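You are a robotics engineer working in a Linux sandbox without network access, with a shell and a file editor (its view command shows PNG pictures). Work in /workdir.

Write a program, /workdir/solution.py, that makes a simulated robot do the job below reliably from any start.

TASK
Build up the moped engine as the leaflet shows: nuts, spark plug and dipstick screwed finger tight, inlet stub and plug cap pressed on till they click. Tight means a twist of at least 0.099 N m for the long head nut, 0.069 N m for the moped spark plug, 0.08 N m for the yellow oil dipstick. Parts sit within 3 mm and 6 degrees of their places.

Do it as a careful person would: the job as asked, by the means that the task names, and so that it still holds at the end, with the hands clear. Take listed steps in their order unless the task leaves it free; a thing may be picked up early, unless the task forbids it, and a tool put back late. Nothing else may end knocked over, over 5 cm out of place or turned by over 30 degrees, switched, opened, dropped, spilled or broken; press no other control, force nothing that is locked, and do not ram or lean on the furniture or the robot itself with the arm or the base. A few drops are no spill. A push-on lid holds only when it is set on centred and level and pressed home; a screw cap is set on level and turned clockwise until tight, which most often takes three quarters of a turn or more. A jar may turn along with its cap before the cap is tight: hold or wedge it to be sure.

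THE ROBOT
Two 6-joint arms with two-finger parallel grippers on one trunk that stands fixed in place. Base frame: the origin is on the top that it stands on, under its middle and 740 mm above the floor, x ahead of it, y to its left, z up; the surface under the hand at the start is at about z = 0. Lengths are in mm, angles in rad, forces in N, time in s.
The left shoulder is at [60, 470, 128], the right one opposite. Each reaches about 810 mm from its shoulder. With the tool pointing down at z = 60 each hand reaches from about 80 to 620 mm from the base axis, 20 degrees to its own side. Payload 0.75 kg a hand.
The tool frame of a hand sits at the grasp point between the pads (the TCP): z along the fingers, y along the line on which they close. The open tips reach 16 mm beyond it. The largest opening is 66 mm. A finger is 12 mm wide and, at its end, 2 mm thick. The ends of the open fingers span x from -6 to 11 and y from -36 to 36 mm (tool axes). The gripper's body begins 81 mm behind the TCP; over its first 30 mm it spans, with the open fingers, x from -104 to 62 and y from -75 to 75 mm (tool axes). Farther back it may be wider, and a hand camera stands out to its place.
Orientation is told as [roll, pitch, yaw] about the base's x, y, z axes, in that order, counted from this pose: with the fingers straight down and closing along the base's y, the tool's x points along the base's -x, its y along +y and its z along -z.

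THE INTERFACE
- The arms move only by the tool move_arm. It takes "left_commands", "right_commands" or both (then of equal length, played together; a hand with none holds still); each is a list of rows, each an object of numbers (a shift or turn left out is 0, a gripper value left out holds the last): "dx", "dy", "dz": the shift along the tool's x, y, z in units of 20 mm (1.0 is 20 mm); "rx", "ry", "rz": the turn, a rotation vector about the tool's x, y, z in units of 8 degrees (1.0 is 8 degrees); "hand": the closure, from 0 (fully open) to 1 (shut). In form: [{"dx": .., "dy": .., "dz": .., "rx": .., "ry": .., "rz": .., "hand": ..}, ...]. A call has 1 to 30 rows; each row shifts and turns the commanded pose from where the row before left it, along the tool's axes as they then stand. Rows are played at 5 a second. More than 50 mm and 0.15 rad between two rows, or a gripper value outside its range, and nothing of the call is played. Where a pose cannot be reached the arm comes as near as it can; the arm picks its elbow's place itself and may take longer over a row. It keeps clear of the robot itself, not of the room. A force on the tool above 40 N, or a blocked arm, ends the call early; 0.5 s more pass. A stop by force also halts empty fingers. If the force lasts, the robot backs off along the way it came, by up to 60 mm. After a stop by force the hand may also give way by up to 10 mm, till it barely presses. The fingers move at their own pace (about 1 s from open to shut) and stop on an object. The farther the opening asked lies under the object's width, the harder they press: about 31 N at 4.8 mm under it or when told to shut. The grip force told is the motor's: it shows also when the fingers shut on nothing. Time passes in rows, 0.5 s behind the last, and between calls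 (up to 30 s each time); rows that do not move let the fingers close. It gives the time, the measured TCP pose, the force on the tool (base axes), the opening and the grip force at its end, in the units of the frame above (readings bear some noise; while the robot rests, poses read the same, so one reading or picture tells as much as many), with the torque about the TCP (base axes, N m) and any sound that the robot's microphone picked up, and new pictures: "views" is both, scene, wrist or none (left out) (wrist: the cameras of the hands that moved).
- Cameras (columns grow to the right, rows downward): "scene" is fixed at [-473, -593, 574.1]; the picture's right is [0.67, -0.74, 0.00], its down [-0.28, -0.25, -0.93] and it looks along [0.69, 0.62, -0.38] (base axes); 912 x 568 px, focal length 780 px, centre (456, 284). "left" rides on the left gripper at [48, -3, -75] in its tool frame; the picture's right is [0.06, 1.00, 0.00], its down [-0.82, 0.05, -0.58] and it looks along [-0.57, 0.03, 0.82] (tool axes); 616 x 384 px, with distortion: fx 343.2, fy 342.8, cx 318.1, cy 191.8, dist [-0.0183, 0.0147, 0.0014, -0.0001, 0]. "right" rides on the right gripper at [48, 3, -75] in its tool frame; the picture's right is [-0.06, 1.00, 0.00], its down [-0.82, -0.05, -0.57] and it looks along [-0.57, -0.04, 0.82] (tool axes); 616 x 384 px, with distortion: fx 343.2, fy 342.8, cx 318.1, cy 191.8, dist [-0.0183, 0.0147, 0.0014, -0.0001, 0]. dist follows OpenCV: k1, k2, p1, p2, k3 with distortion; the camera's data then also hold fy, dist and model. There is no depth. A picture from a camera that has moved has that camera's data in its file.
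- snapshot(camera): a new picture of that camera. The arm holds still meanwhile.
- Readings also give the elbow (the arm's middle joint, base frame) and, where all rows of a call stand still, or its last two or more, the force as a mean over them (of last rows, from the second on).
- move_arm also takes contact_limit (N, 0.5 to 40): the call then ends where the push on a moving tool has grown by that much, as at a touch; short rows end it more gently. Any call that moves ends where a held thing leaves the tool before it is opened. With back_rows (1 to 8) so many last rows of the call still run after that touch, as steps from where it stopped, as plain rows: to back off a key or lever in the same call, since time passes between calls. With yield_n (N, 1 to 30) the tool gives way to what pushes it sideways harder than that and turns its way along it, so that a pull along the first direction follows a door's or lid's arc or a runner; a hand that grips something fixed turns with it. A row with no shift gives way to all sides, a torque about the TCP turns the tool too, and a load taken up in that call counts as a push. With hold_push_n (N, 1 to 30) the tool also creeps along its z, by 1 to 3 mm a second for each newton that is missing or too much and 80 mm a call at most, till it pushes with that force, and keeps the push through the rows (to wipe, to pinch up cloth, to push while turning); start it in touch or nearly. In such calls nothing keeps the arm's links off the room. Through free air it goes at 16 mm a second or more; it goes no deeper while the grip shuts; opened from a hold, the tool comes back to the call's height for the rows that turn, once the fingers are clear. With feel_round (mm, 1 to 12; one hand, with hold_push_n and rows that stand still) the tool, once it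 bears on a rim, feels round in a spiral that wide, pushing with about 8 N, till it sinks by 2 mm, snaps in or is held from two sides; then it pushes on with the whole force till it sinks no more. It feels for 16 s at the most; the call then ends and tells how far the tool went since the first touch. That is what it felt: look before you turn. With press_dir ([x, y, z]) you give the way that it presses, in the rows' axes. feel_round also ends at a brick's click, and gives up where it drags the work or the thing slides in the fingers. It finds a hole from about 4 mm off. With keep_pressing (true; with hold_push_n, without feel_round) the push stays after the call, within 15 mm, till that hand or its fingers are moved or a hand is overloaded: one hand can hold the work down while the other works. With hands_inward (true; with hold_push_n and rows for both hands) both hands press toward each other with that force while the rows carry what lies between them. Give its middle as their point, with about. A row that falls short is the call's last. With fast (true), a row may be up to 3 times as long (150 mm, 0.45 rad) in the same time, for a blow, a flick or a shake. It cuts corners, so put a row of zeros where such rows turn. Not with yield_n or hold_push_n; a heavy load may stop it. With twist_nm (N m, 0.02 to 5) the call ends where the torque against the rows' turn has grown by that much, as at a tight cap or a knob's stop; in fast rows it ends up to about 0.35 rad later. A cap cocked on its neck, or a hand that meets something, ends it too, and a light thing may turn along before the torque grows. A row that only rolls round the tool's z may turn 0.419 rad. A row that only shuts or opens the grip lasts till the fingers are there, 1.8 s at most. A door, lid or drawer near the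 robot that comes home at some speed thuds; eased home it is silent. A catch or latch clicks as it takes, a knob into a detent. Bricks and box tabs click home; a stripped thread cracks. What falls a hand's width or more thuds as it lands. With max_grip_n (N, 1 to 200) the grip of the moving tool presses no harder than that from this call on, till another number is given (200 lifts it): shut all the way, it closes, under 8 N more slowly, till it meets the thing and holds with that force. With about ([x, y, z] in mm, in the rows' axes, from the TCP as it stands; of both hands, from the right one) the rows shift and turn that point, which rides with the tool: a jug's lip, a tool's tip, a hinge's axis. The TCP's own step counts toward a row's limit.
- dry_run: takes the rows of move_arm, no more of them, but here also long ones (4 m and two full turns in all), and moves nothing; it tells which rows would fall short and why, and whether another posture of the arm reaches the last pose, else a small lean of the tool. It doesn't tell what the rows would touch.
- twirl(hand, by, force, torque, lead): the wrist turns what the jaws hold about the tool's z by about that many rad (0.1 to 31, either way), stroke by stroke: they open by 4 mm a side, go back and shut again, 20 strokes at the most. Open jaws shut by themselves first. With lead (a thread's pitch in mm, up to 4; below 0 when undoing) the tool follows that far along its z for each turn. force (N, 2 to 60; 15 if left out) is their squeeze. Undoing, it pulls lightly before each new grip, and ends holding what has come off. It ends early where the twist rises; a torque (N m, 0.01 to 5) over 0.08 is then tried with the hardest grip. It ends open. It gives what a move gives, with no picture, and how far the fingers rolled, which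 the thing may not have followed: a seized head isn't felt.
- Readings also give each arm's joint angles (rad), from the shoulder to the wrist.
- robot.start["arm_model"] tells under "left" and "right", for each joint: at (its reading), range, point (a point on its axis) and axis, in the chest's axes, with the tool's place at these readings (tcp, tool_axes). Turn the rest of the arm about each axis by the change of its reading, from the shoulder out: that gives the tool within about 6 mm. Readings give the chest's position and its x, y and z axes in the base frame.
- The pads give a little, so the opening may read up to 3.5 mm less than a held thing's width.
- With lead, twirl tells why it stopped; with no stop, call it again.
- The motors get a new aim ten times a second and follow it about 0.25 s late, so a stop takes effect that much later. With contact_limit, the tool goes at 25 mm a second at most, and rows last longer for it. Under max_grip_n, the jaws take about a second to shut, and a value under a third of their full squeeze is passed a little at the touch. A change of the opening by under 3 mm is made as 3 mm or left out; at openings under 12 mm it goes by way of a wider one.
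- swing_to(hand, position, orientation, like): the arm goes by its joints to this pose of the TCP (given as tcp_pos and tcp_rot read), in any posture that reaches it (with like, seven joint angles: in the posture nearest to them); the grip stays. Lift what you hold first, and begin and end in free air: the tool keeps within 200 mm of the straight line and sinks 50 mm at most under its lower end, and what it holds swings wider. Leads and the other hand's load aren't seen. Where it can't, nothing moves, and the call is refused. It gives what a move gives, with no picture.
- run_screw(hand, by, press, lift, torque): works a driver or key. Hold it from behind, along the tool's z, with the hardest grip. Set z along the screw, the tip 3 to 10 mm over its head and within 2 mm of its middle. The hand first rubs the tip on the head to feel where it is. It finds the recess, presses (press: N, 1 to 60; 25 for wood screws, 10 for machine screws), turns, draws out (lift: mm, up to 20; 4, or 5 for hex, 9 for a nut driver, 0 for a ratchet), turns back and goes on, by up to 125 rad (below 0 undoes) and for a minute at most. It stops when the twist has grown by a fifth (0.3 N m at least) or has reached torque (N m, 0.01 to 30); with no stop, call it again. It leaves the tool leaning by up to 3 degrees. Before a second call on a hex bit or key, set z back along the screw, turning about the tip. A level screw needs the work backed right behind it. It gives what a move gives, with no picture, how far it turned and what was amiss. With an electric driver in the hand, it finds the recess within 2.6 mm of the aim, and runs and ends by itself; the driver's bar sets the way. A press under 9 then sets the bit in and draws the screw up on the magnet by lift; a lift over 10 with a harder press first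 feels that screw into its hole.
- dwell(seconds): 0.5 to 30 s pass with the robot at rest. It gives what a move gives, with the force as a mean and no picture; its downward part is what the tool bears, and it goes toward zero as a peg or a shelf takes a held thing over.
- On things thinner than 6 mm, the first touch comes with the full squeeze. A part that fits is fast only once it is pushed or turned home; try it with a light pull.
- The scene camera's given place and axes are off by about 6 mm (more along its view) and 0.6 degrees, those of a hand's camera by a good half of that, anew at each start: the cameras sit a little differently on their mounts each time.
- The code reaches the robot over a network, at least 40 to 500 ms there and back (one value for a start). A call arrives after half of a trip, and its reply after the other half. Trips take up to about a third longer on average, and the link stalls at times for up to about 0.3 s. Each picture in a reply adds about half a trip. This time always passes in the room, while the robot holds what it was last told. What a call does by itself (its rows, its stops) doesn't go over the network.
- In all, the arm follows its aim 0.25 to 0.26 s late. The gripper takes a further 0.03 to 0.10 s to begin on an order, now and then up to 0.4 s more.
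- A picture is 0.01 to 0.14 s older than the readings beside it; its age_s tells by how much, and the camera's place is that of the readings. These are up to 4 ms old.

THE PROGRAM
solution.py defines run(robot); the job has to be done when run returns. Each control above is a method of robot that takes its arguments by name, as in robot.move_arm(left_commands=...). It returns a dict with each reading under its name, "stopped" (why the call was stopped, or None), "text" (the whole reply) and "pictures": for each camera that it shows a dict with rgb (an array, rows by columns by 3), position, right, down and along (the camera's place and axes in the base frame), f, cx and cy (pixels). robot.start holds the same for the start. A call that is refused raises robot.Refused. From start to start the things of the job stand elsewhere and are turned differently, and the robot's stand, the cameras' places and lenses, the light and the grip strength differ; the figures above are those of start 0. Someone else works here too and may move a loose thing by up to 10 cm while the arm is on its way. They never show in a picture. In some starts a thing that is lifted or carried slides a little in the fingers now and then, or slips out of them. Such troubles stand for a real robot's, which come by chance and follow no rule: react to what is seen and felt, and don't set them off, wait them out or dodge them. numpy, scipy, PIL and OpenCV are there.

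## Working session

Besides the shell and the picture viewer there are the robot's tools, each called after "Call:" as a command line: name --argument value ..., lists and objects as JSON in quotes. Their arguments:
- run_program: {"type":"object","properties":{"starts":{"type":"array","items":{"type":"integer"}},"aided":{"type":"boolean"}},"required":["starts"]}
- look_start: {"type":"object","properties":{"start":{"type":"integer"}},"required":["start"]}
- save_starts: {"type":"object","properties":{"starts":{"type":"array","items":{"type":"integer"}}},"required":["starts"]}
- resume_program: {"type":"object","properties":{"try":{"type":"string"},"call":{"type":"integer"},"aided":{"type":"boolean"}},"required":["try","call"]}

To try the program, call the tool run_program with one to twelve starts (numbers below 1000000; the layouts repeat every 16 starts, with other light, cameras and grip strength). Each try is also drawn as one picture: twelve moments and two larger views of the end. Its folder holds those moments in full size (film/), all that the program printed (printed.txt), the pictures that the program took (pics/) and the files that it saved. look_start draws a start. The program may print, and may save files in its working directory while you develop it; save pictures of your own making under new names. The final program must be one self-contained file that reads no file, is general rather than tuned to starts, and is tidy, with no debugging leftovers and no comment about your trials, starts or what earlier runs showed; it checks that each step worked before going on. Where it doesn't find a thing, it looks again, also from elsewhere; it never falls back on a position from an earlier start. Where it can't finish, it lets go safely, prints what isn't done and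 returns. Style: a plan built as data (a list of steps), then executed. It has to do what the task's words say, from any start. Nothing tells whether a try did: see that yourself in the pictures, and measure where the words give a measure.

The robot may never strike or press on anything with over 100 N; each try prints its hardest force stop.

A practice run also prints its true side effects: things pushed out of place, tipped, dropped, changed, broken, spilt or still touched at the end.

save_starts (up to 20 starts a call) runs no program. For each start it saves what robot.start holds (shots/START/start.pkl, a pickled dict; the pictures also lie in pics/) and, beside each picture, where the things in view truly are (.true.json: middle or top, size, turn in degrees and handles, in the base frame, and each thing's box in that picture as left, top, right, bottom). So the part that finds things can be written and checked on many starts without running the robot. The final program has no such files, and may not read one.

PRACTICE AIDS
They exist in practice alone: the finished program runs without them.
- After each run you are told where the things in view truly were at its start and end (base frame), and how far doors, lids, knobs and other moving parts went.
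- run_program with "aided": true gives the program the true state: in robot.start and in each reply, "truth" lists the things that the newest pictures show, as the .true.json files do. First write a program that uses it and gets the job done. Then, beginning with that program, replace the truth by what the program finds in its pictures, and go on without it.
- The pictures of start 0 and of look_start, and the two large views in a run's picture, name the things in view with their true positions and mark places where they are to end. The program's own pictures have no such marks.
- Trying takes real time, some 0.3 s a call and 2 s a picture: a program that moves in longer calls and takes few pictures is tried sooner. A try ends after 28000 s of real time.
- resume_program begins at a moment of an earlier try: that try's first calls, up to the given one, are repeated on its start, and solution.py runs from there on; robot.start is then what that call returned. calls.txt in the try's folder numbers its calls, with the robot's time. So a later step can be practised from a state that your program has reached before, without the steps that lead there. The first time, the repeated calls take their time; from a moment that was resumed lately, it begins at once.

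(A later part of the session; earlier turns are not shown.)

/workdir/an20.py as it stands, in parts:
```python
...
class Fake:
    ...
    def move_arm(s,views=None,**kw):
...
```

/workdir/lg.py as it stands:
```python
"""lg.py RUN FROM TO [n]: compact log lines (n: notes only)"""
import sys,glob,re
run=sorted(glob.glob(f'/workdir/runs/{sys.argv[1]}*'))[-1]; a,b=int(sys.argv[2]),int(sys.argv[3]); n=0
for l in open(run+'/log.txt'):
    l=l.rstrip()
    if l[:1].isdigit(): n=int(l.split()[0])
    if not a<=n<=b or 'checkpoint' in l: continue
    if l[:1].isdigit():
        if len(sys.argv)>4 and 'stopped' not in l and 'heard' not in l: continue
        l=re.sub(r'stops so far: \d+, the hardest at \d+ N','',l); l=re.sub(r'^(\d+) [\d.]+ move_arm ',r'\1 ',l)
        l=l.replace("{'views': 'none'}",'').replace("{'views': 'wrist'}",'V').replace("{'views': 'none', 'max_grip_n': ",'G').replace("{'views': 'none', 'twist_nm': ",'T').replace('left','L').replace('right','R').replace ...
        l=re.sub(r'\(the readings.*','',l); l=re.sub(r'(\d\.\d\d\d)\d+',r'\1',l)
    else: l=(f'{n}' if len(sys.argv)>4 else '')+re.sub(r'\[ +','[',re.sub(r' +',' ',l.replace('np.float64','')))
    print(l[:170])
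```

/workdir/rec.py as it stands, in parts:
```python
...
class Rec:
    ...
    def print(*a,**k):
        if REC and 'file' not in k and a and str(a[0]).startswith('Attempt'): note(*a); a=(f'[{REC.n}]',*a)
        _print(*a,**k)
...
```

View /workdir/runs/029_start1/film.png

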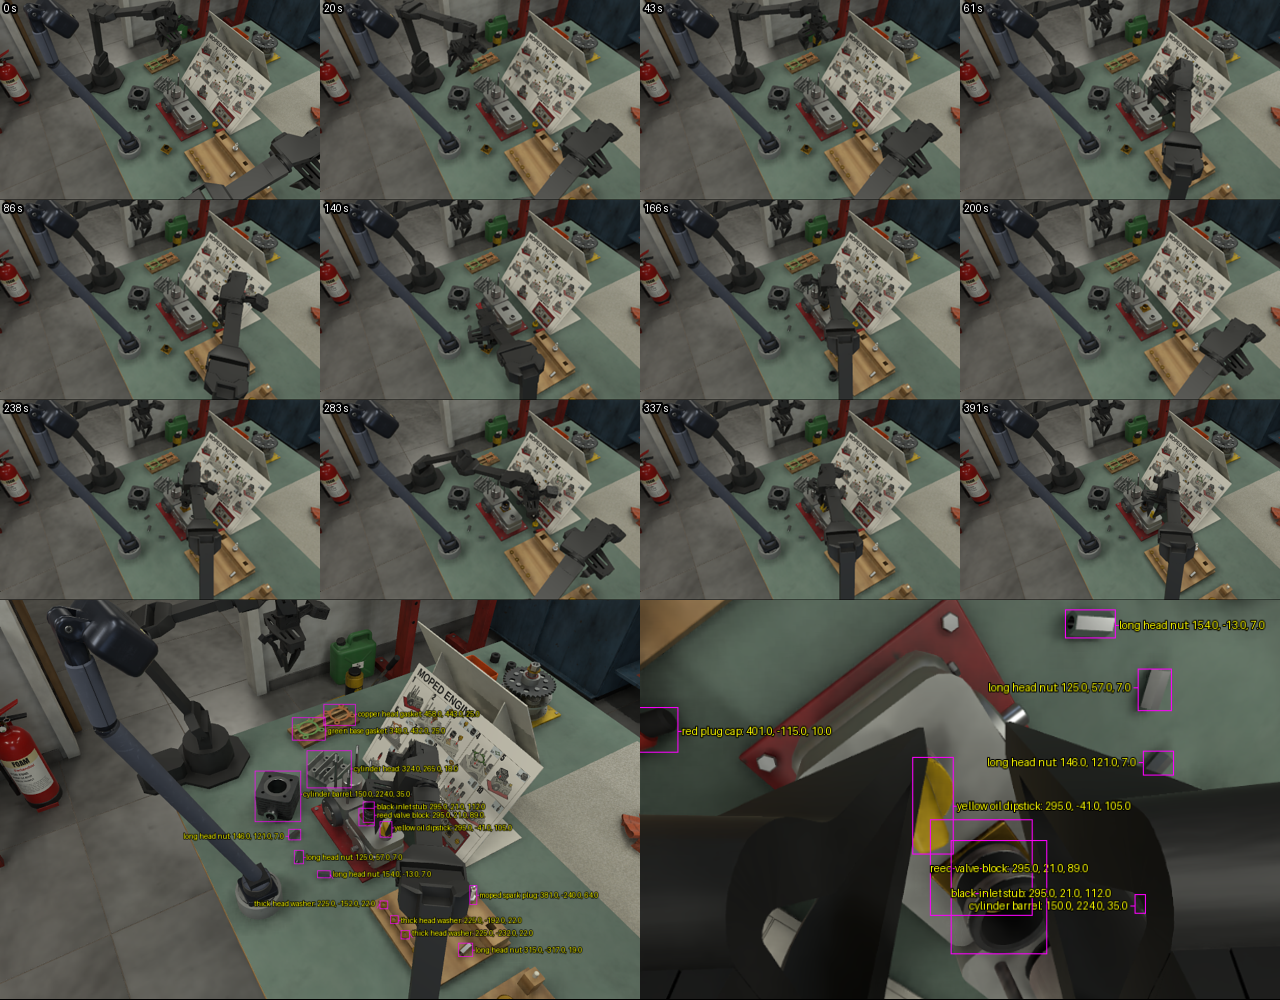

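View /tmp/m.png

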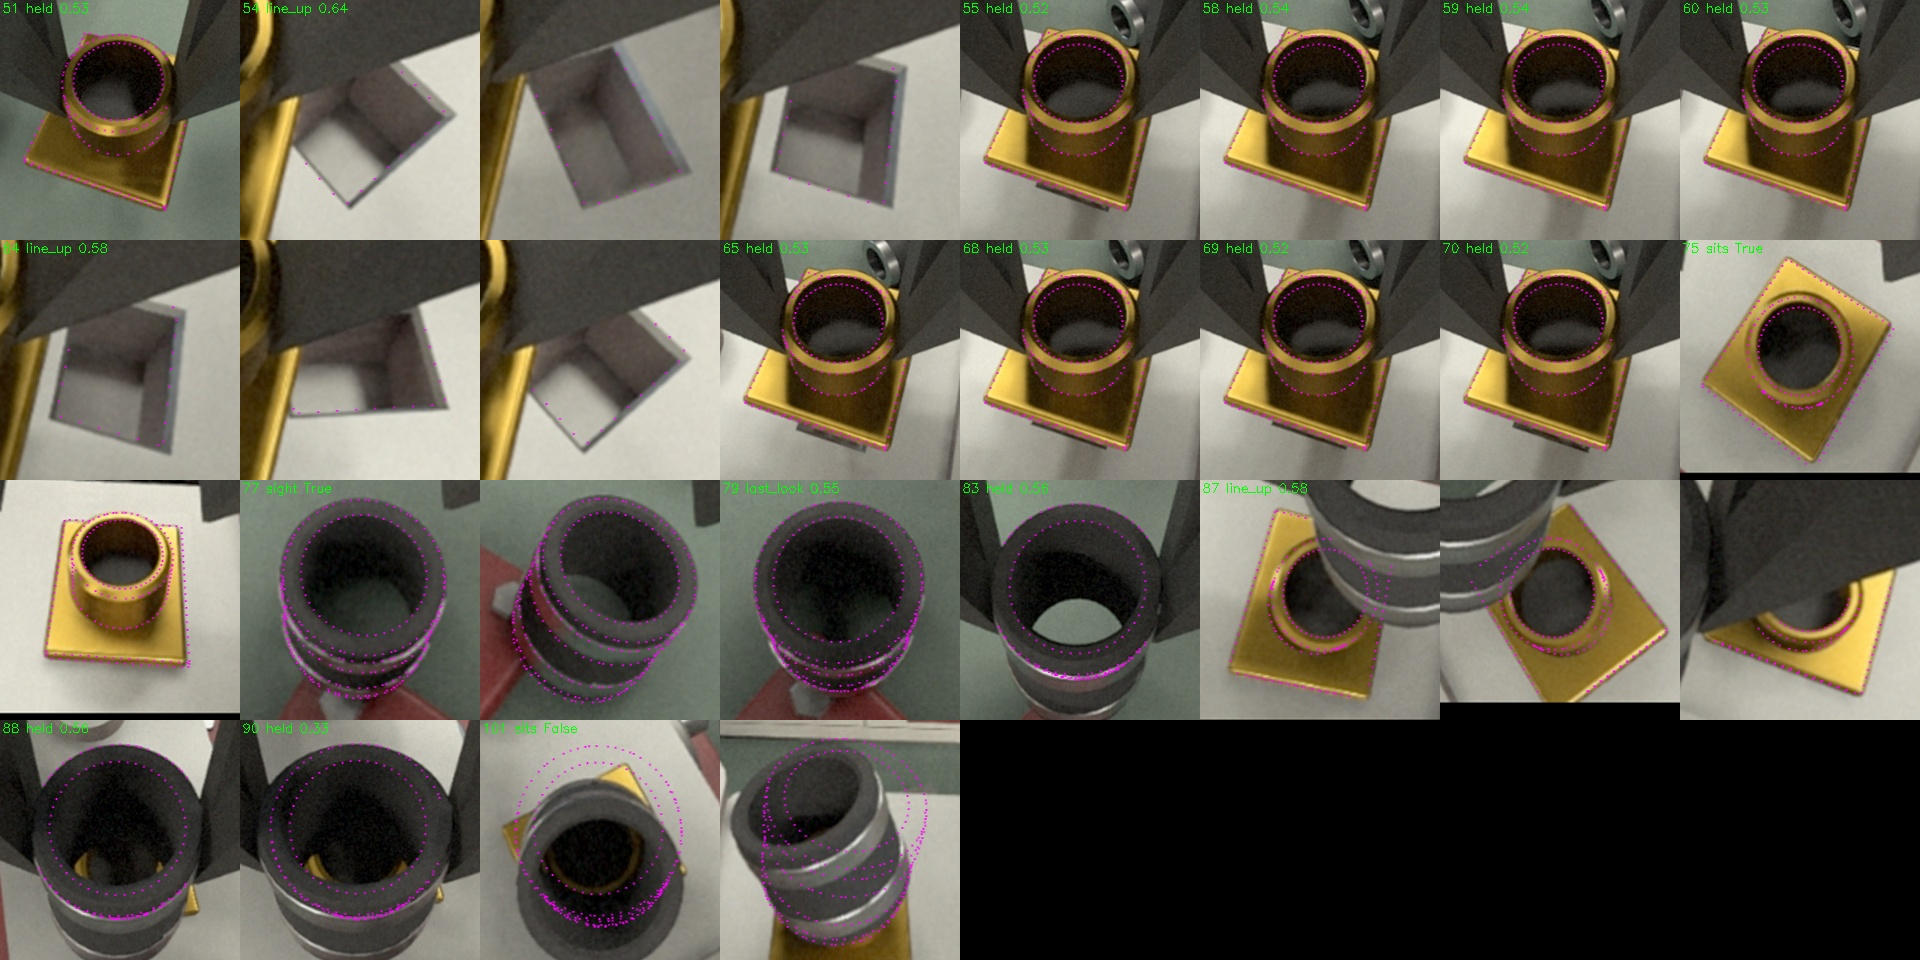

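```bash
cd /workdir; python3 lg.py 029_start7 128 150 | grep -v "#"; cat > solution.py <<'E'
def run(robot):
    for k in range(14):
        r=robot.move_arm(right_commands=[dict(rz=-2.8 if k<5 else -1.0)],views='both' if k in (0,5,9,13) else 'none')
        print(k,r['right_joint angles'],r['right_tcp_pos'],r['right_ft_force'],r['right_wrist_torque'],r['right_gripper_width'],r['stopped'])
        if r['stopped']: break
    robot.snapshot(camera='scene'); robot.snapshot(camera='right')
E
```

```text
128 L 2 G200} [292.1 50.2 129.0] [-1.7 3.2 0.9] [-0.03 -0.01 0.03] 10.8 32.8
129 L 5  [292.0 50.1 129.0] [-0.5 -0.1 0.1] [-0.08 -0.09 0.0] 10.8 32.4
130 L 8 T0.064} [291.4 50.3 127.7] [1.4 -2.0 3.9] [0.29 0.2 0.08] 10.8 32.6
131 L 2  [291.5 50.3 127.7] [-0.3 1.0 0.0] [0.19 -0.01 -0.03] 10.8 33.2
132 L 2 G200} [290.9 49.9 127.8] [-0.6 0.7 -0.4] [0.01 -0.03 -0.04] 33.8 0.0
133 L 8  [291.6 49.7 128.9] [-0.4 -0.2 0.3] [0.02 0.03 -0.04] 33.8 0.0
134 L 2  [292.0 50.4 126.6] [2.0 -3.6 -0.4] [-0.03 0.0 0.07] 33.8 0.0
135 L 2 G200} [291.8 50.2 127.4] [3.0 -5.5 -0.9] [0.09 0.04 0.07] 10.8 33.0
136 L 5  [291.8 50.3 127.3] [1.7 -1.5 1.9] [0.06 0.0 -0.02] 10.8 33.0
137 L 8 T0.064} [291.8 50.6 126.2] [1.7 -2.3 -0.7] [0.19 0.18 0.03] 10.8 32.9
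138 L 2  [291.8 50.6 126.2] [0.5 -0.3 -0.3] [0.26 -0.09 0.01] 10.8 32.9
139 L 2 G200} [289.8 48.5 126.7] [-0.9 -0.8 1.2] [-0.02 0.01 0.04] 33.8 0.3
140 L 8  [290.8 50.1 126.0] [0.0 1.0 -0.2] [-0.02 -0.04 -0.06] 33.8 0.1
141 L 2  [291.9 50.8 126.5] [-1.9 3.8 -0.4] [-0.07 0.02 -0.05] 33.8 0.1
142 L 2 G200} [291.6 50.5 127.4] [-1.3 3.4 -0.3] [-0.05 -0.09 0.07] 10.8 33.0
143 L 5  [291.5 50.5 127.4] [1.6 -1.0 -0.1] [-0.04 -0.05 0.02] 10.8 32.5
144 L 8 T0.064} [291.9 50.0 126.7] [1.4 -2.5 1.1] [0.25 0.14 0.04] 10.8 33.2
145 L 2  [291.9 50.0 126.7] [1.1 -2.1 -0.8] [0.16 0.03 -0.04] 10.8 33.7
146 L 2 G200} [291.5 49.7 126.8] [1.7 -1.9 -0.3] [0.04 0.02 -0.05] 33.8 0.0
147 L 8  [291.2 50.0 126.4] [-0.3 -1.5 -0.5] [0.04 0.02 -0.03] 33.8 0.1
148 L 2  [291.3 50.0 125.6] [1.3 -3.0 1.6] [0.02 0.06 0.0] 33.8 0.1
149 L 2 G200} [292.1 49.9 125.6] [1.9 -3.6 3.2] [0.07 0.12 -0.07] 10.8 33.2
150 L 5  [292.1 49.9 125.6] [0.9 -1.9 1.0] [0.06 0.05 -0.01] 10.8 33.2
```

Call:
resume_program --try "029_start4" --call 147

```text
start 4: the program ran to its end; ended at 431 s after 14 calls; force stops 1, the hardest at 48 N; side effects: w dipstick is still touched; picture: runs/030_start4/film.png
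truly, at the start (base frame, mm): green base gasket middle [347.0, 415.0, 25.0], turned -86.0 degrees; cylinder barrel middle [126.0, 203.0, 35.0], turned 67.0 degrees; copper head gasket middle [456.0, 423.0, 25.0], turned -86.0 degrees; cylinder head middle [315.0, 279.0, 18.0], turned 15.0 degrees; thick head washer middle [225.0, -192.0, 22.0], turned -90.0 degrees; thick head washer middle [225.0, -232.0, 22.0], turned -90.0 degrees; thick head washer middle [225.0, -272.0, 22.0], turned -90.0 degrees; reed valve block middle [336.0, -260.0, 35.0], turned -2.0 degrees; long head nut middle [407.0, 10.0, 7.0], turned -137.0 degrees; long head nut middle [78.0, -170.0, 7.0], turned 64.0 degrees; long head nut middle [488.0, -300.0, 7.0], turned -16.0 degrees; long head nut middle [491.0, -205.0, 7.0], turned -39.0 degrees; yellow oil dipstick middle [309.0, -100.0, 14.0], turned 36.0 degrees; moped spark plug middle [381.0, -240.0, 64.0], turned -90.0 degrees; red plug cap middle [508.0, -245.0, 10.0], turned 36.0 degrees; engine parts board middle [305.0, -240.0, 21.0], turned -90.0 degrees
truly, at the end (base frame, mm): green base gasket middle [347.0, 415.0, 25.0], turned -86.0 degrees; cylinder barrel middle [126.0, 203.0, 35.0], turned 67.0 degrees; copper head gasket middle [456.0, 423.0, 25.0], turned -86.0 degrees; cylinder head middle [315.0, 279.0, 18.0], turned 15.0 degrees; thick head washer middle [225.0, -152.0, 22.0], turned -90.0 degrees; thick head washer middle [225.0, -192.0, 22.0], turned -90.0 degrees; thick head washer middle [225.0, -232.0, 22.0], turned -90.0 degrees; thick head washer middle [225.0, -272.0, 22.0], turned -90.0 degrees; reed valve block middle [295.0, 21.0, 89.0], turned 90.0 degrees; long head nut middle [407.0, 10.0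, 7.0], turned -137.0 degrees; long head nut middle [78.0, -170.0, 7.0], turned 64.0 degrees; long head nut middle [491.0, -205.0, 7.0], turned -39.0 degrees; black inlet stub middle [295.0, 21.0, 112.0], turned -77.0 degrees; yellow oil dipstick middle [295.0, -41.0, 105.0], turned -105.0 degrees; red plug cap middle [508.0, -245.0, 10.0], turned 36.0 degrees; engine parts board middle [305.0, -240.0, 21.0], turned -90.0 degrees
0 [1.035, 0.471, 0.0, 1.203, 0.089, 1.47, 2.457] [293.9, -42.0, 138.3] [0.4, -0.6, -0.1] [-0.03, 0.01, -0.02] 33.8 None
1 [1.035, 0.471, 0.0, 1.203, 0.089, 1.464, 2.07] [294.2, -41.4, 138.3] [0.8, 1.8, 0.3] [-0.01, 0.03, -0.03] 33.8 None
2 [1.04, 0.471, 0.0, 1.203, 0.096, 1.466, 1.674] [290.9, -39.7, 138.5] [-0.8, 1.4, -0.4] [0.06, -0.06, -0.06] 33.8 None
3 [1.049, 0.471, 0.0, 1.203, 0.099, 1.475, 1.288] [285.2, -38.6, 138.5] [-4.8, -1.8, -0.2] [0.06, 0.03, -0.16] 34.7 None
4 [1.059, 0.468, 0.0, 1.21, 0.105, 1.489, 0.904] [278.1, -39.4, 138.4] [-9.0, -5.6, 3.4] [-0.04, -0.04, -0.32] 35.4 None
5 [1.061, 0.468, 0.0, 1.21, 0.108, 1.497, 0.759] [275.6, -40.4, 138.6] [-12.8, -11.1, 5.1] [-0.07, 0.0, -0.49] 35.5 None
6 [1.063, 0.468, 0.0, 1.211, 0.11, 1.506, 0.63] [273.5, -41.6, 138.7] [-13.7, -14.3, 7.0] [-0.03, 0.04, -0.57] 35.5 None
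7 [1.065, 0.468, 0.0, 1.211, 0.11, 1.518, 0.492] [271.2, -43.4, 138.6] [-17.6, -18.5, 7.9] [-0.04, 0.07, -0.73] 35.5 None
8 [1.066, 0.466, 0.0, 1.215, 0.11, 1.529, 0.356] [269.8, -45.3, 138.8] [-19.3, -23.5, 8.3] [-0.02, 0.08, -0.79] 35.2 None
9 [1.066, 0.463, 0.0, 1.218, 0.11, 1.536, 0.22] [268.5, -47.8, 138.9] [-20.3, -27.4, 9.9] [0.01, 0.11, -0.88] 34.9 None
10 [1.065, 0.459, 0.0, 1.223, 0.11, 1.543, 0.077] [267.6, -50.3, 139.4] [-20.4, -28.7, 10.5] [-0.2, 0.17, -0.84] 34.1 None
11 [1.063, 0.457, 0.0, 1.225, 0.11, 1.546, 0.049] [267.5, -51.0, 139.4] [-0.2, -1.0, 2.4] [-0.04, -0.1, 0.06] 33.9 stopped in row 1 (right hand): the force on the tool passed its limit at 48 N (the readings are from after the stop); the commanded pose is now the measured one
```

```bash
cd /workdir; python3 lg.py 029_start5 75 88; for s in 1 3 4 7; do python3 lg.py 029_start$s 29 100 n | grep -E "sits|entered|pick|held" | cut -c1-140 | head -40 | grep -vE "held moved \[-?0\.[0-9]? +-?0\.[0-9]? +-?0\.[0-9]? *\]" ; done; python3 lg.py 029_start7 150 177 | grep -E "T0|#|L 1 "; python3 lg.py 029_start3 131 196 | grep -E "T0|#|R 1 "
```

```text
75 L 8 V [316.8 64.1 173.7] [-3.6 4.4 -1.5] [-0.01 -0.03 0.03] 33.2 0.1
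 # sits True [2.1 0.7 0.2] False
 # pick inlet stub [210. -22. 20.] ((-0.3), 'left', 'z', 17, 'd', 4, 'open', 48, 'tilt', 16) 0.1s
76 L 11 V [197.8 -41.1 107.4] [-0.1 2.5 -0.4] [0.07 0.03 -0.04] 33.2 0.1
77 L 21 V [200.3 -5.4 101.9] [1.3 -4.6 0.3] [0.06 0.01 -0.04] 33.2 0.0
 # sight inlet stub 2 48.685069136483435 True [210. -22. 20.] -> [209.3 -22.1 20. ] axis [-0.25 -0.1 0.96]
 # pick inlet stub [209. -22. 20.] ((-0.3), 'left', 'z', 17, 'd', 4, 'open', 48, 'tilt', 16) 0.1s
78 L 2 G200} [201.0 -5.0 101.0] [1.4 -3.7 -0.1] [0.01 0.01 -0.06] 48.3 0.1
79 L 19 V [193.4 -35.3 72.2] [-1.7 5.8 0.0] [-0.08 -0.01 0.07] 48.3 0.0
 # fit last_look moved [-0.2 -0.6 0.6] [-1.2 1.7 -0.1] q0.55 n1288
80 L 4  [197.4 -34.1 52.7] [0.4 -0.2 1.2] [0.05 -0.04 0.07] 48.3 0.1
81 L 3  [201.0 -33.6 39.2] [0.9 -0.7 1.1] [0.06 0.01 -0.01] 48.3 0.1
82 L 2 G8} [201.2 -32.0 35.3] [0.0 0.6 2.2] [-0.04 -0.01 -0.06] 31.8 4.9
83 L 4 V [192.6 -32.7 64.1] [-0.1 -0.4 -2.4] [-0.05 0.0 0.02] 30.4 4.8
 # held moved [-5.6 -0.6 6.8] [0. -17.6 0.3] off plan [-5.4 -0.6 3.7] [0. -17.7 0.3] q0.56
84 L 12 V [282.4 64.7 196.5] [-1.6 1.0 -1.6] [-0.01 -0.04 0.07] 30.4 5.0
85 L 30  [305.1 58.8 194.1] [-0.7 2.2 -0.5] [0.03 0.06 -0.03] 30.4 4.4
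86 L 1 V [305.2 58.8 194.1] [-1.6 2.4 -1.0] [0.04 0.05 -0.03] 30.4 5.0
87 L 8 V [325.7 90.5 202.8] [2.2 -6.4 1.2] [-0.06 0.04 0.08] 30.4 5.3
 # fit line_up moved [-1.2 -1.1 -0.9] [0.1 -0.1 -0. ] q0.58 n1843
88 L 8 V [293.5 63.2 157.8] [-0.3 -0.4 1.4] [0.01 -0.02 0.04] 30.4 4.3
 # held moved [-0.2 0.2 0.1] [-0.1 -1.2 -0.1] off plan [-5.7 -0.4 3.8] [-0.1 -18.9 0.2] q0.56
29 # pick reed block [134. -86. 22.] ((-0.0), 'right', 'z', 33, 'd', 4, 'open', 38, 'tilt', 1) 0.1s
31 # pick reed block [135. -85. 22.] ((-0.0), 'right', 'z', 33, 'd', 4, 'open', 38, 'tilt', 0) 0.0s
37 # held moved [-0.7 -1.1 0.1] [0.1 -0.8 -0.5] off plan [-1.1 -1.1 -1.7] [0.1 -0.8 -0.5] q0.49
46 # entered [0.5 -0.6 -5.4]
53 # sits True [-1.1 0.6 -2.4] False
53 # pick inlet stub [174. -238. 16.] ((-0.0), 'right', 'z', 17, 'd', 4, 'open', 48, 'tilt', 0) 0.1s
57 # pick inlet stub [174. -239. 16.] ((-0.0), 'right', 'z', 17, 'd', 4, 'open', 48, 'tilt', 0) 0.1s
63 # held moved [-2.8 -0.5 -2.8] [-0.2 -16.8 -0.3] off plan [-3.4 -0.5 -4.6] [-0.2 -17. -0.3] q0.38
67 # held moved [3.9 -0.3 1.1] [0.1 14.1 0.4] off plan [0.5 -0.8 -3.5] [-0.1 -2.9 0.1] q0.48
72 # entered [-0.3 -1.3 -7.2]
83 # sits True [1.3 -1.9 0.8] False
83 # pick dipstick [405. -70. 23.] ((-4.5), 'left', 'z', 20, 'd', 5.5, 'open', 26, 'tilt', 24) 0.2s
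86 # pick dipstick [406. -70. 24.] ((-4.5), 'left', 'z', 20, 'd', 5.5, 'open', 26, 'tilt', 24) 0.2s
29 # pick reed block [398. 28. 20.] ((-0.4), 'left', 'z', 33, 'd', 4, 'open', 38, 'tilt', 2) 0.6s
32 # pick reed block [399. 27. 22.] ((-0.2), 'left', 'z', 33, 'd', 4, 'open', 38, 'tilt', 0) 0.1s
49 # entered [-0.6 -0.3 -5.2]
55 # sits True [-0. -0.1 -1. ] False
55 # pick inlet stub [335. -98. 15.] ((-0.1), 'right', 'z', 17, 'd', 4, 'open', 48, 'tilt', 1) 0.1s
59 # pick inlet stub [335. -98. 16.] ((-0.1), 'right', 'z', 17, 'd', 4, 'open', 48, 'tilt', 0) 0.1s
67 # held moved [-3.2 -0.4 -2.3] [0.8 -16.9 1.1] off plan [-2.9 -0.4 -2.9] [0.8 -16.8 1.1] q0.49
71 # held moved [4. 0. 1.2] [-1.3 14.7 0.9] off plan [1.1 -0.4 -1.7] [-0.2 -2.1 2. ] q0.55
76 # held moved [-2.1 -0. -0.8] [0.1 -23.9 0.2] off plan [-1.7 -0.4 -2.3] [-0.3 -27.1 2.2] q0.53
76 # entered [-2.8 8.1 -5.9]
87 # sits True [0.1 0.6 1.1] False
87 # pick dipstick [165. -124. 15.] ((-4.3), 'left', 'z', 20, 'd', 7, 'open', 26, 'tilt', 12) 0.2s
89 # pick dipstick [166. -124. 14.] ((-4.3), 'left', 'z', 20, 'd', 9, 'open', 26, 'tilt', 12) 0.1s
97 # pick dipstick [166. -124. 14.] ((-4.3), 'left', 'z', 20, 'd', 9, 'open', 26, 'tilt', 12) 0.1s
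99 # pick dipstick [164. -129. 14.] ((-4.5), 'left', 'z', 20, 'd', 7, 'open', 26, 'tilt', 24) 0.2s
29 # pick reed block [337. -259. 33.] ((-0.0), 'right', 'z', 33, 'd', 4, 'open', 38, 'tilt', 2) 0.4s
31 # pick reed block [337. -258. 34.] ((-0.0), 'right', 'z', 33, 'd', 4, 'open', 38, 'tilt', 0) 0.0s
44 # entered [0.6 -0.6 -12.5]
51 # sits True [0.5 1.4 -2.7] False
51 # pick inlet stub [210. -89. 15.] ((-0.0), 'right', 'z', 17, 'd', 4, 'open', 48, 'tilt', 0) 0.1s
55 # pick inlet stub [210. -89. 16.] ((-0.0), 'right', 'z', 17, 'd', 4, 'open', 48, 'tilt', 0) 0.1s
69 # entered [-0.8 -0.5 -10.3]
80 # sits True [0.1 0.4 0. ] False
80 # pick dipstick [309. -98. 14.] ((-10.8), 'right', 'z', 12, 'd', 5.5, 'open', 18, 'tilt', 19) 0.6s
83 # pick dipstick [310. -98. 14.] ((-10.8), 'right', 'z', 12, 'd', 5.5, 'open', 18, 'tilt', 19) 0.4s
93 # pick dipstick [139. 37. 14.] ((-4.2), 'left', 'z', 20, 'd', 7, 'open', 26, 'tilt', 12) 0.1s
96 # pick dipstick [138. 35. 14.] ((-4.2), 'left', 'z', 20, 'd', 7, 'open', 26, 'tilt', 12) 0.1s
29 # pick reed block [385. 146. 21.] ((-0.0), 'left', 'z', 33, 'd', 4, 'open', 38, 'tilt', 1) 0.2s
31 # pick reed block [385. 147. 22.] ((-0.0), 'left', 'z', 33, 'd', 4, 'open', 38, 'tilt', 0) 0.0s
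46 # entered [0.3 -0.3 -7.8]
51 # sits True [0.6 -0.3 -1. ] False
51 # pick inlet stub [136. -246. 15.] ((-3.0), 'right', 'z', 17, 'd', 4, 'open', 48, 'tilt', 1) 0.1s
55 # pick inlet stub [135. -246. 16.] ((-3.0), 'right', 'z', 17, 'd', 4, 'open', 48, 'tilt', 0) 0.1s
61 # held moved [-1.2 -0.1 -3.7] [0.6 -15.8 1. ] off plan [-1.3 -0.1 -5.2] [0.6 -15.9 1. ] q0.39
65 # pick inlet stub [117. -13. 18.] ((-0.0), 'left', 'z', 17, 'd', 4, 'open', 48, 'tilt', 0) 0.1s
68 # pick inlet stub [114. -18. 16.] ((-0.0), 'left', 'z', 17, 'd', 4, 'open', 48, 'tilt', 0) 0.1s
75 # held moved [-0.4 0.1 -3.1] [-1.2 -12.6 -0.9] off plan [-0.1 0.1 -2.4] [-1.2 -12.4 -0.9] q0.41
79 # held moved [1.6 0.1 3.1] [1.1 12.1 -0.3] off plan [1.5 0.2 0.7] [-0.2 -0.3 -1.2] q0.54
81 # entered [0.2 -0.5 -7. ]
91 # sits True [0.2 -0. 0.2] False
91 # pick dipstick [417. -255. 15.] ((-4.3), 'right', 'z', 20, 'd', 7, 'open', 26, 'tilt', 12) 0.2s
95 # pick dipstick [418. -256. 14.] ((-4.3), 'right', 'z', 20, 'd', 7, 'open', 26, 'tilt', 12) 0.1s
151 L 8 T0.064} [291.2 50.8 124.7] [0.0 0.9 3.4] [0.12 0.22 0.05] 10.8 32.7
158 L 8 T0.064} [292.1 49.9 125.1] [0.5 -2.4 3.3] [0.21 0.18 0.05] 10.8 33.3 stopped in row 8 (L hand): the torque grew by the amount asked; the commanded pose is now the
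165 L 1  [293.6 48.3 127.8] [-2.5 3.3 1.3] [-0.01 0.06 0.18] 10.8 33.1
166 L 1  [293.6 48.3 127.8] [-3.3 4.5 0.6] [-0.02 -0.03 0.17] 10.8 33.0
167 L 1  [293.5 48.2 127.8] [-1.8 4.8 0.5] [0.01 0.0 0.17] 10.8 33.2
168 L 1  [293.5 48.2 127.8] [-2.7 3.7 1.2] [0.03 -0.04 0.15] 10.8 32.9
169 L 1  [293.5 48.2 127.8] [-3.2 4.7 1.1] [-0.01 -0.02 0.19] 10.8 33.2
170 L 1  [293.4 48.1 127.8] [-2.7 4.4 0.2] [-0.03 -0.08 0.16] 10.8 33.0
171 L 1  [293.4 48.1 127.7] [-3.1 4.2 1.1] [0.0 -0.03 0.21] 10.8 32.8
172 L 1  [293.3 48.1 127.7] [-2.7 4.2 0.5] [-0.02 -0.03 0.2] 10.8 32.8
 # sits True [0.4 0. -0.5] False
 # pick green base gasket [198. 565. 25.] ((-0.6), 'left', 'z', -3, 'd', 4, 'open', 66, 'tilt', 0) 0.0s
 # fit line_up moved [-0.2 -1.2 -0.7] [-0.1 0. 0.1] q0.65 n1223
 # held moved [0.8 0.1 -0.1] [0.1 -0.3 0.2] off plan [-1.1 -0.3 -2.8] [0. -0.2 0.3] q0.49
 # held moved [0. -0. 0.1] [-0.1 -0. 0.1] off plan [-1.1 -0.3 -2.8] [-0.1 -0.2 0.4] q0.49
 # entered [-1.4 -0.3 -10.2]
138 R 7 T0.064} [292.3 -35.4 129.9] [1.6 3.6 -0.4] [-0.21 0.15 0.06] 10.8 28.4  
145 R 8 T0.064} [292.4 -36.6 132.0] [-2.9 -3.5 0.1] [0.16 -0.02 0.04] 10.8 27.8  
152 R 8 T0.064} [292.1 -36.1 131.6] [1.8 0.7 0.8] [0.09 0.18 0.09] 10.8 27.4  
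159 R 8 T0.064} [292.4 -36.0 129.5] [0.8 1.7 0.9] [0.17 0.11 0.05] 10.8 27.9  
166 R 8 T0.064} [292.2 -35.0 129.7] [4.6 4.8 0.4] [-0.03 0.17 0.1] 10.8 28.0  
173 R 8 T0.064} [292.2 -36.3 129.4] [-1.0 0.2 0.8] [0.12 0.13 0.09] 10.8 27.9  
180 R 8 T0.064} [292.1 -35.9 127.6] [0.3 0.4 1.8] [-0.01 0.02 -0.15] 11.0 28.5 stopped in row 3 (R hand): the torque grew by the amount asked; the commanded pose is now t
186 R 1  [293.9 -32.3 128.9] [-3.3 -5.5 0.1] [0.21 -0.05 0.23] 10.8 27.6  
187 R 1  [294.0 -32.4 128.9] [-1.3 -1.2 3.2] [0.0 0.11 0.14] 10.8 28.1  
188 R 1  [294.0 -32.4 128.9] [-1.9 -2.8 0.1] [0.01 -0.02 0.2] 10.8 27.9  
189 R 1  [294.1 -32.4 128.9] [-0.5 -1.2 2.7] [-0.02 0.17 0.2] 10.8 27.5  
190 R 1  [294.2 -32.5 128.9] [-1.5 -3.3 0.2] [0.08 -0.05 0.18] 10.8 28.0  
191 R 1  [294.2 -32.5 128.8] [-0.8 -0.9 2.2] [-0.04 0.1 0.28] 10.8 28.1  
 # sits True [0.4 0.5 -1.6] False
 # pick green base gasket [374. 378. 25.] ((-0.0), 'left', 'z', -3, 'd', 4, 'open', 66, 'tilt', 0) 0.0s
```

```bash
cd /workdir; cat > solution.py <<'E'
import numpy as np
def run(robot):
    def step(a,n,tag):
        for k in range(n):
            r=robot.move_arm(left_commands=[dict(rz=a/0.1396,dy=-3.3*a/20)],views='none')
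            t=[r['left_wrist_torque'][2]]
            for _ in range(3):
                r=robot.move_arm(left_commands=[{},{}],views='none'); t.append(r['left_wrist_torque'][2])
            print(tag,k,r['left_joint angles'][6],np.round(np.mean(t),3),t,r['left_gripper_width'],r['left_tcp_pos'][2],r.get('heard',''))
            if abs(np.mean(t))>0.42: break
        return r
    r=step(0.04,22,'on')
    print([k for k in r if 'mean' in k], r['text'][-500:])
    step(-0.05,22,'back')
E
```

```text
(no output)
```

Call:
resume_program --try "029_start7" --call 164

```text
start 7: the program ran to its end; ended at 640 s after 116 calls; force stops 0; side effects: w dipstick is still touched; picture: runs/031_start7/film.png
truly, at the start (base frame, mm): green base gasket middle [208.0, 564.0, 25.0], turned -105.0 degrees; cylinder barrel middle [347.0, 392.0, 35.0], turned -7.0 degrees; copper head gasket middle [314.0, 536.0, 25.0], turned -105.0 degrees; cylinder head middle [169.0, 280.0, 18.0], turned 74.0 degrees; thick head washer middle [205.0, -61.0, 22.0], turned -89.0 degrees; thick head washer middle [206.0, -101.0, 22.0], turned -89.0 degrees; thick head washer middle [207.0, -141.0, 22.0], turned -89.0 degrees; thick head washer middle [207.0, -181.0, 22.0], turned -89.0 degrees; reed valve block middle [391.0, 144.0, 23.0], turned -51.0 degrees; long head nut middle [129.0, 61.0, 7.0], turned 43.0 degrees; long head nut middle [313.0, -171.0, 19.0], turned 20.0 degrees; long head nut middle [312.0, -132.0, 19.0], turned 114.0 degrees; long head nut middle [25.0, 122.0, 7.0], turned -130.0 degrees; black inlet stub middle [139.0, -247.0, 16.0], turned 110.0 degrees; yellow oil dipstick middle [421.0, -258.0, 14.0], turned 150.0 degrees; moped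 spark plug middle [363.0, -145.0, 64.0], turned -89.0 degrees
truly, at the end (base frame, mm): green base gasket middle [208.0, 564.0, 25.0], turned -105.0 degrees; cylinder barrel middle [347.0, 392.0, 35.0], turned -7.0 degrees; copper head gasket middle [314.0, 536.0, 25.0], turned -105.0 degrees; cylinder head middle [169.0, 280.0, 18.0], turned 74.0 degrees; thick head washer middle [205.0, -61.0, 22.0], turned -89.0 degrees; thick head washer middle [206.0, -101.0, 22.0], turned -89.0 degrees; thick head washer middle [207.0, -141.0, 22.0], turned -89.0 degrees; thick head washer middle [207.0, -181.0, 22.0], turned -89.0 degrees; reed valve block middle [295.0, 121.0, 89.0], turned -90.0 degrees; long head nut middle [129.0, 61.0, 7.0], turned 43.0 degrees; long head nut middle [313.0, -171.0, 19.0], turned 20.0 degrees; long head nut middle [312.0, -132.0, 19.0], turned 114.0 degrees; long head nut middle [25.0, 122.0, 7.0], turned -130.0 degrees; black inlet stub middle [295.0, 121.0, 112.0], turned 147.0 degrees; yellow oil dipstick middle [295.0, 59.0, 100.0], turned -2.0 degrees; moped spark plug middle [363.0, -145.0, 64.0], turned -89.0 degrees
on 0 0.279 0.155 [0.18, 0.15, 0.14, 0.15] 10.8 127.5 
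on 1 0.236 0.165 [0.18, 0.18, 0.14, 0.16] 10.8 127.5 
on 2 0.199 0.178 [0.18, 0.17, 0.19, 0.17] 10.8 127.4 
on 3 0.159 0.18 [0.17, 0.19, 0.19, 0.17] 10.8 127.4 
on 4 0.117 0.182 [0.16, 0.18, 0.21, 0.18] 10.8 127.4 
on 5 0.082 0.188 [0.2, 0.18, 0.18, 0.19] 10.8 127.4 
on 6 0.047 0.508 [0.62, 0.52, 0.49, 0.4] 11.1 127.4 
['left_mean force', 'right_mean force'] ht_tcp_pos: [276.5, -403.0, 290.8]
right_tcp_rot: [-0.028, -0.026, 0.03]
right_ft_force: [0.1, -0.1, -0.6]
right_mean force: [0.03, 0.1, -0.5]
right_wrist_torque: [-0.02, 0.0, 0.02]
right_gripper_width: 24.2
right_gripper_force: 0.1
right_joint angles: [0.332, -0.426, 0.0, 1.78, -0.035, 1.772, 0.293]
right_elbow: [-6.1, -492.9, 426.1]
left joints allow a turn about the tool's z of: [2.967, -2.967]
chest position: [-0.2, -0.0, 128.0]
chest axes: [[1.0, 0.0, 0.0], [0.0, 1.0, 0.0], [0.0, 0.0, 1.0]]
back 0 0.075 0.03 [-0.03, 0.03, 0.06, 0.06] 10.9 127.4 
back 1 0.126 -0.138 [-0.17, -0.16, -0.11, -0.11] 10.8 127.5 
back 2 0.169 -0.18 [-0.2, -0.2, -0.17, -0.15] 10.8 127.5 
back 3 0.222 -0.17 [-0.21, -0.16, -0.16, -0.15] 10.8 127.5 
back 4 0.265 -0.168 [-0.16, -0.18, -0.18, -0.15] 10.8 127.5 
back 5 0.316 -0.15 [-0.16, -0.15, -0.12, -0.17] 10.8 127.5 
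back 6 0.367 -0.155 [-0.17, -0.17, -0.15, -0.13] 10.8 127.5 
back 7 0.414 -0.138 [-0.15, -0.12, -0.13, -0.15] 10.8 127.5 
back 8 0.463 -0.112 [-0.12, -0.14, -0.1, -0.09] 10.8 127.5 
back 9 0.518 -0.103 [-0.11, -0.11, -0.1, -0.09] 10.8 127.5 
back 10 0.567 -0.065 [-0.08, -0.04, -0.07, -0.07] 10.8 127.5 
back 11 0.618 -0.062 [-0.05, -0.03, -0.08, -0.09] 10.8 127.5 
back 12 0.672 -0.06 [-0.06, -0.06, -0.08, -0.04] 10.8 127.5 
back 13 0.716 -0.082 [-0.11, -0.08, -0.07, -0.07] 10.8 127.6 
back 14 0.764 -0.067 [-0.08, -0.09, -0.06, -0.04] 10.8 127.7 
back 15 0.813 -0.06 [-0.06, -0.04, -0.06, -0.08] 10.8 127.7 
back 16 0.869 -0.073 [-0.05, -0.1, -0.05, -0.09] 10.8 127.7 
back 17 0.916 -0.078 [-0.12, -0.05, -0.08, -0.06] 10.8 127.7 
back 18 0.963 -0.082 [-0.04, -0.1, -0.12, -0.07] 10.8 127.6 
back 19 1.014 -0.075 [-0.11, -0.06, -0.06, -0.07] 10.8 127.6 
back 20 1.07 -0.053 [-0.07, -0.1, -0.03, -0.01] 10.8 127.6 
back 21 1.119 -0.073 [-0.07, -0.05, -0.09, -0.08] 10.8 127.6
```

```bash
cd /workdir && wc -l src/* rec.py
```

```text
   146 src/10_geom.py
   103 src/15_shape.py
   173 src/20_view.py
   276 src/30_arm.py
    86 src/40_calib.py
    85 src/50_parts.py
   206 src/55_find.py
   108 src/60_room.py
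   113 src/65_grips.py
    30 src/68_plan.py
   120 src/70_choice.py
   160 src/75_bench.py
   145 src/80_hands.py
   168 src/85_mount.py
    43 src/90_run.py
   131 rec.py
  2093 total
```

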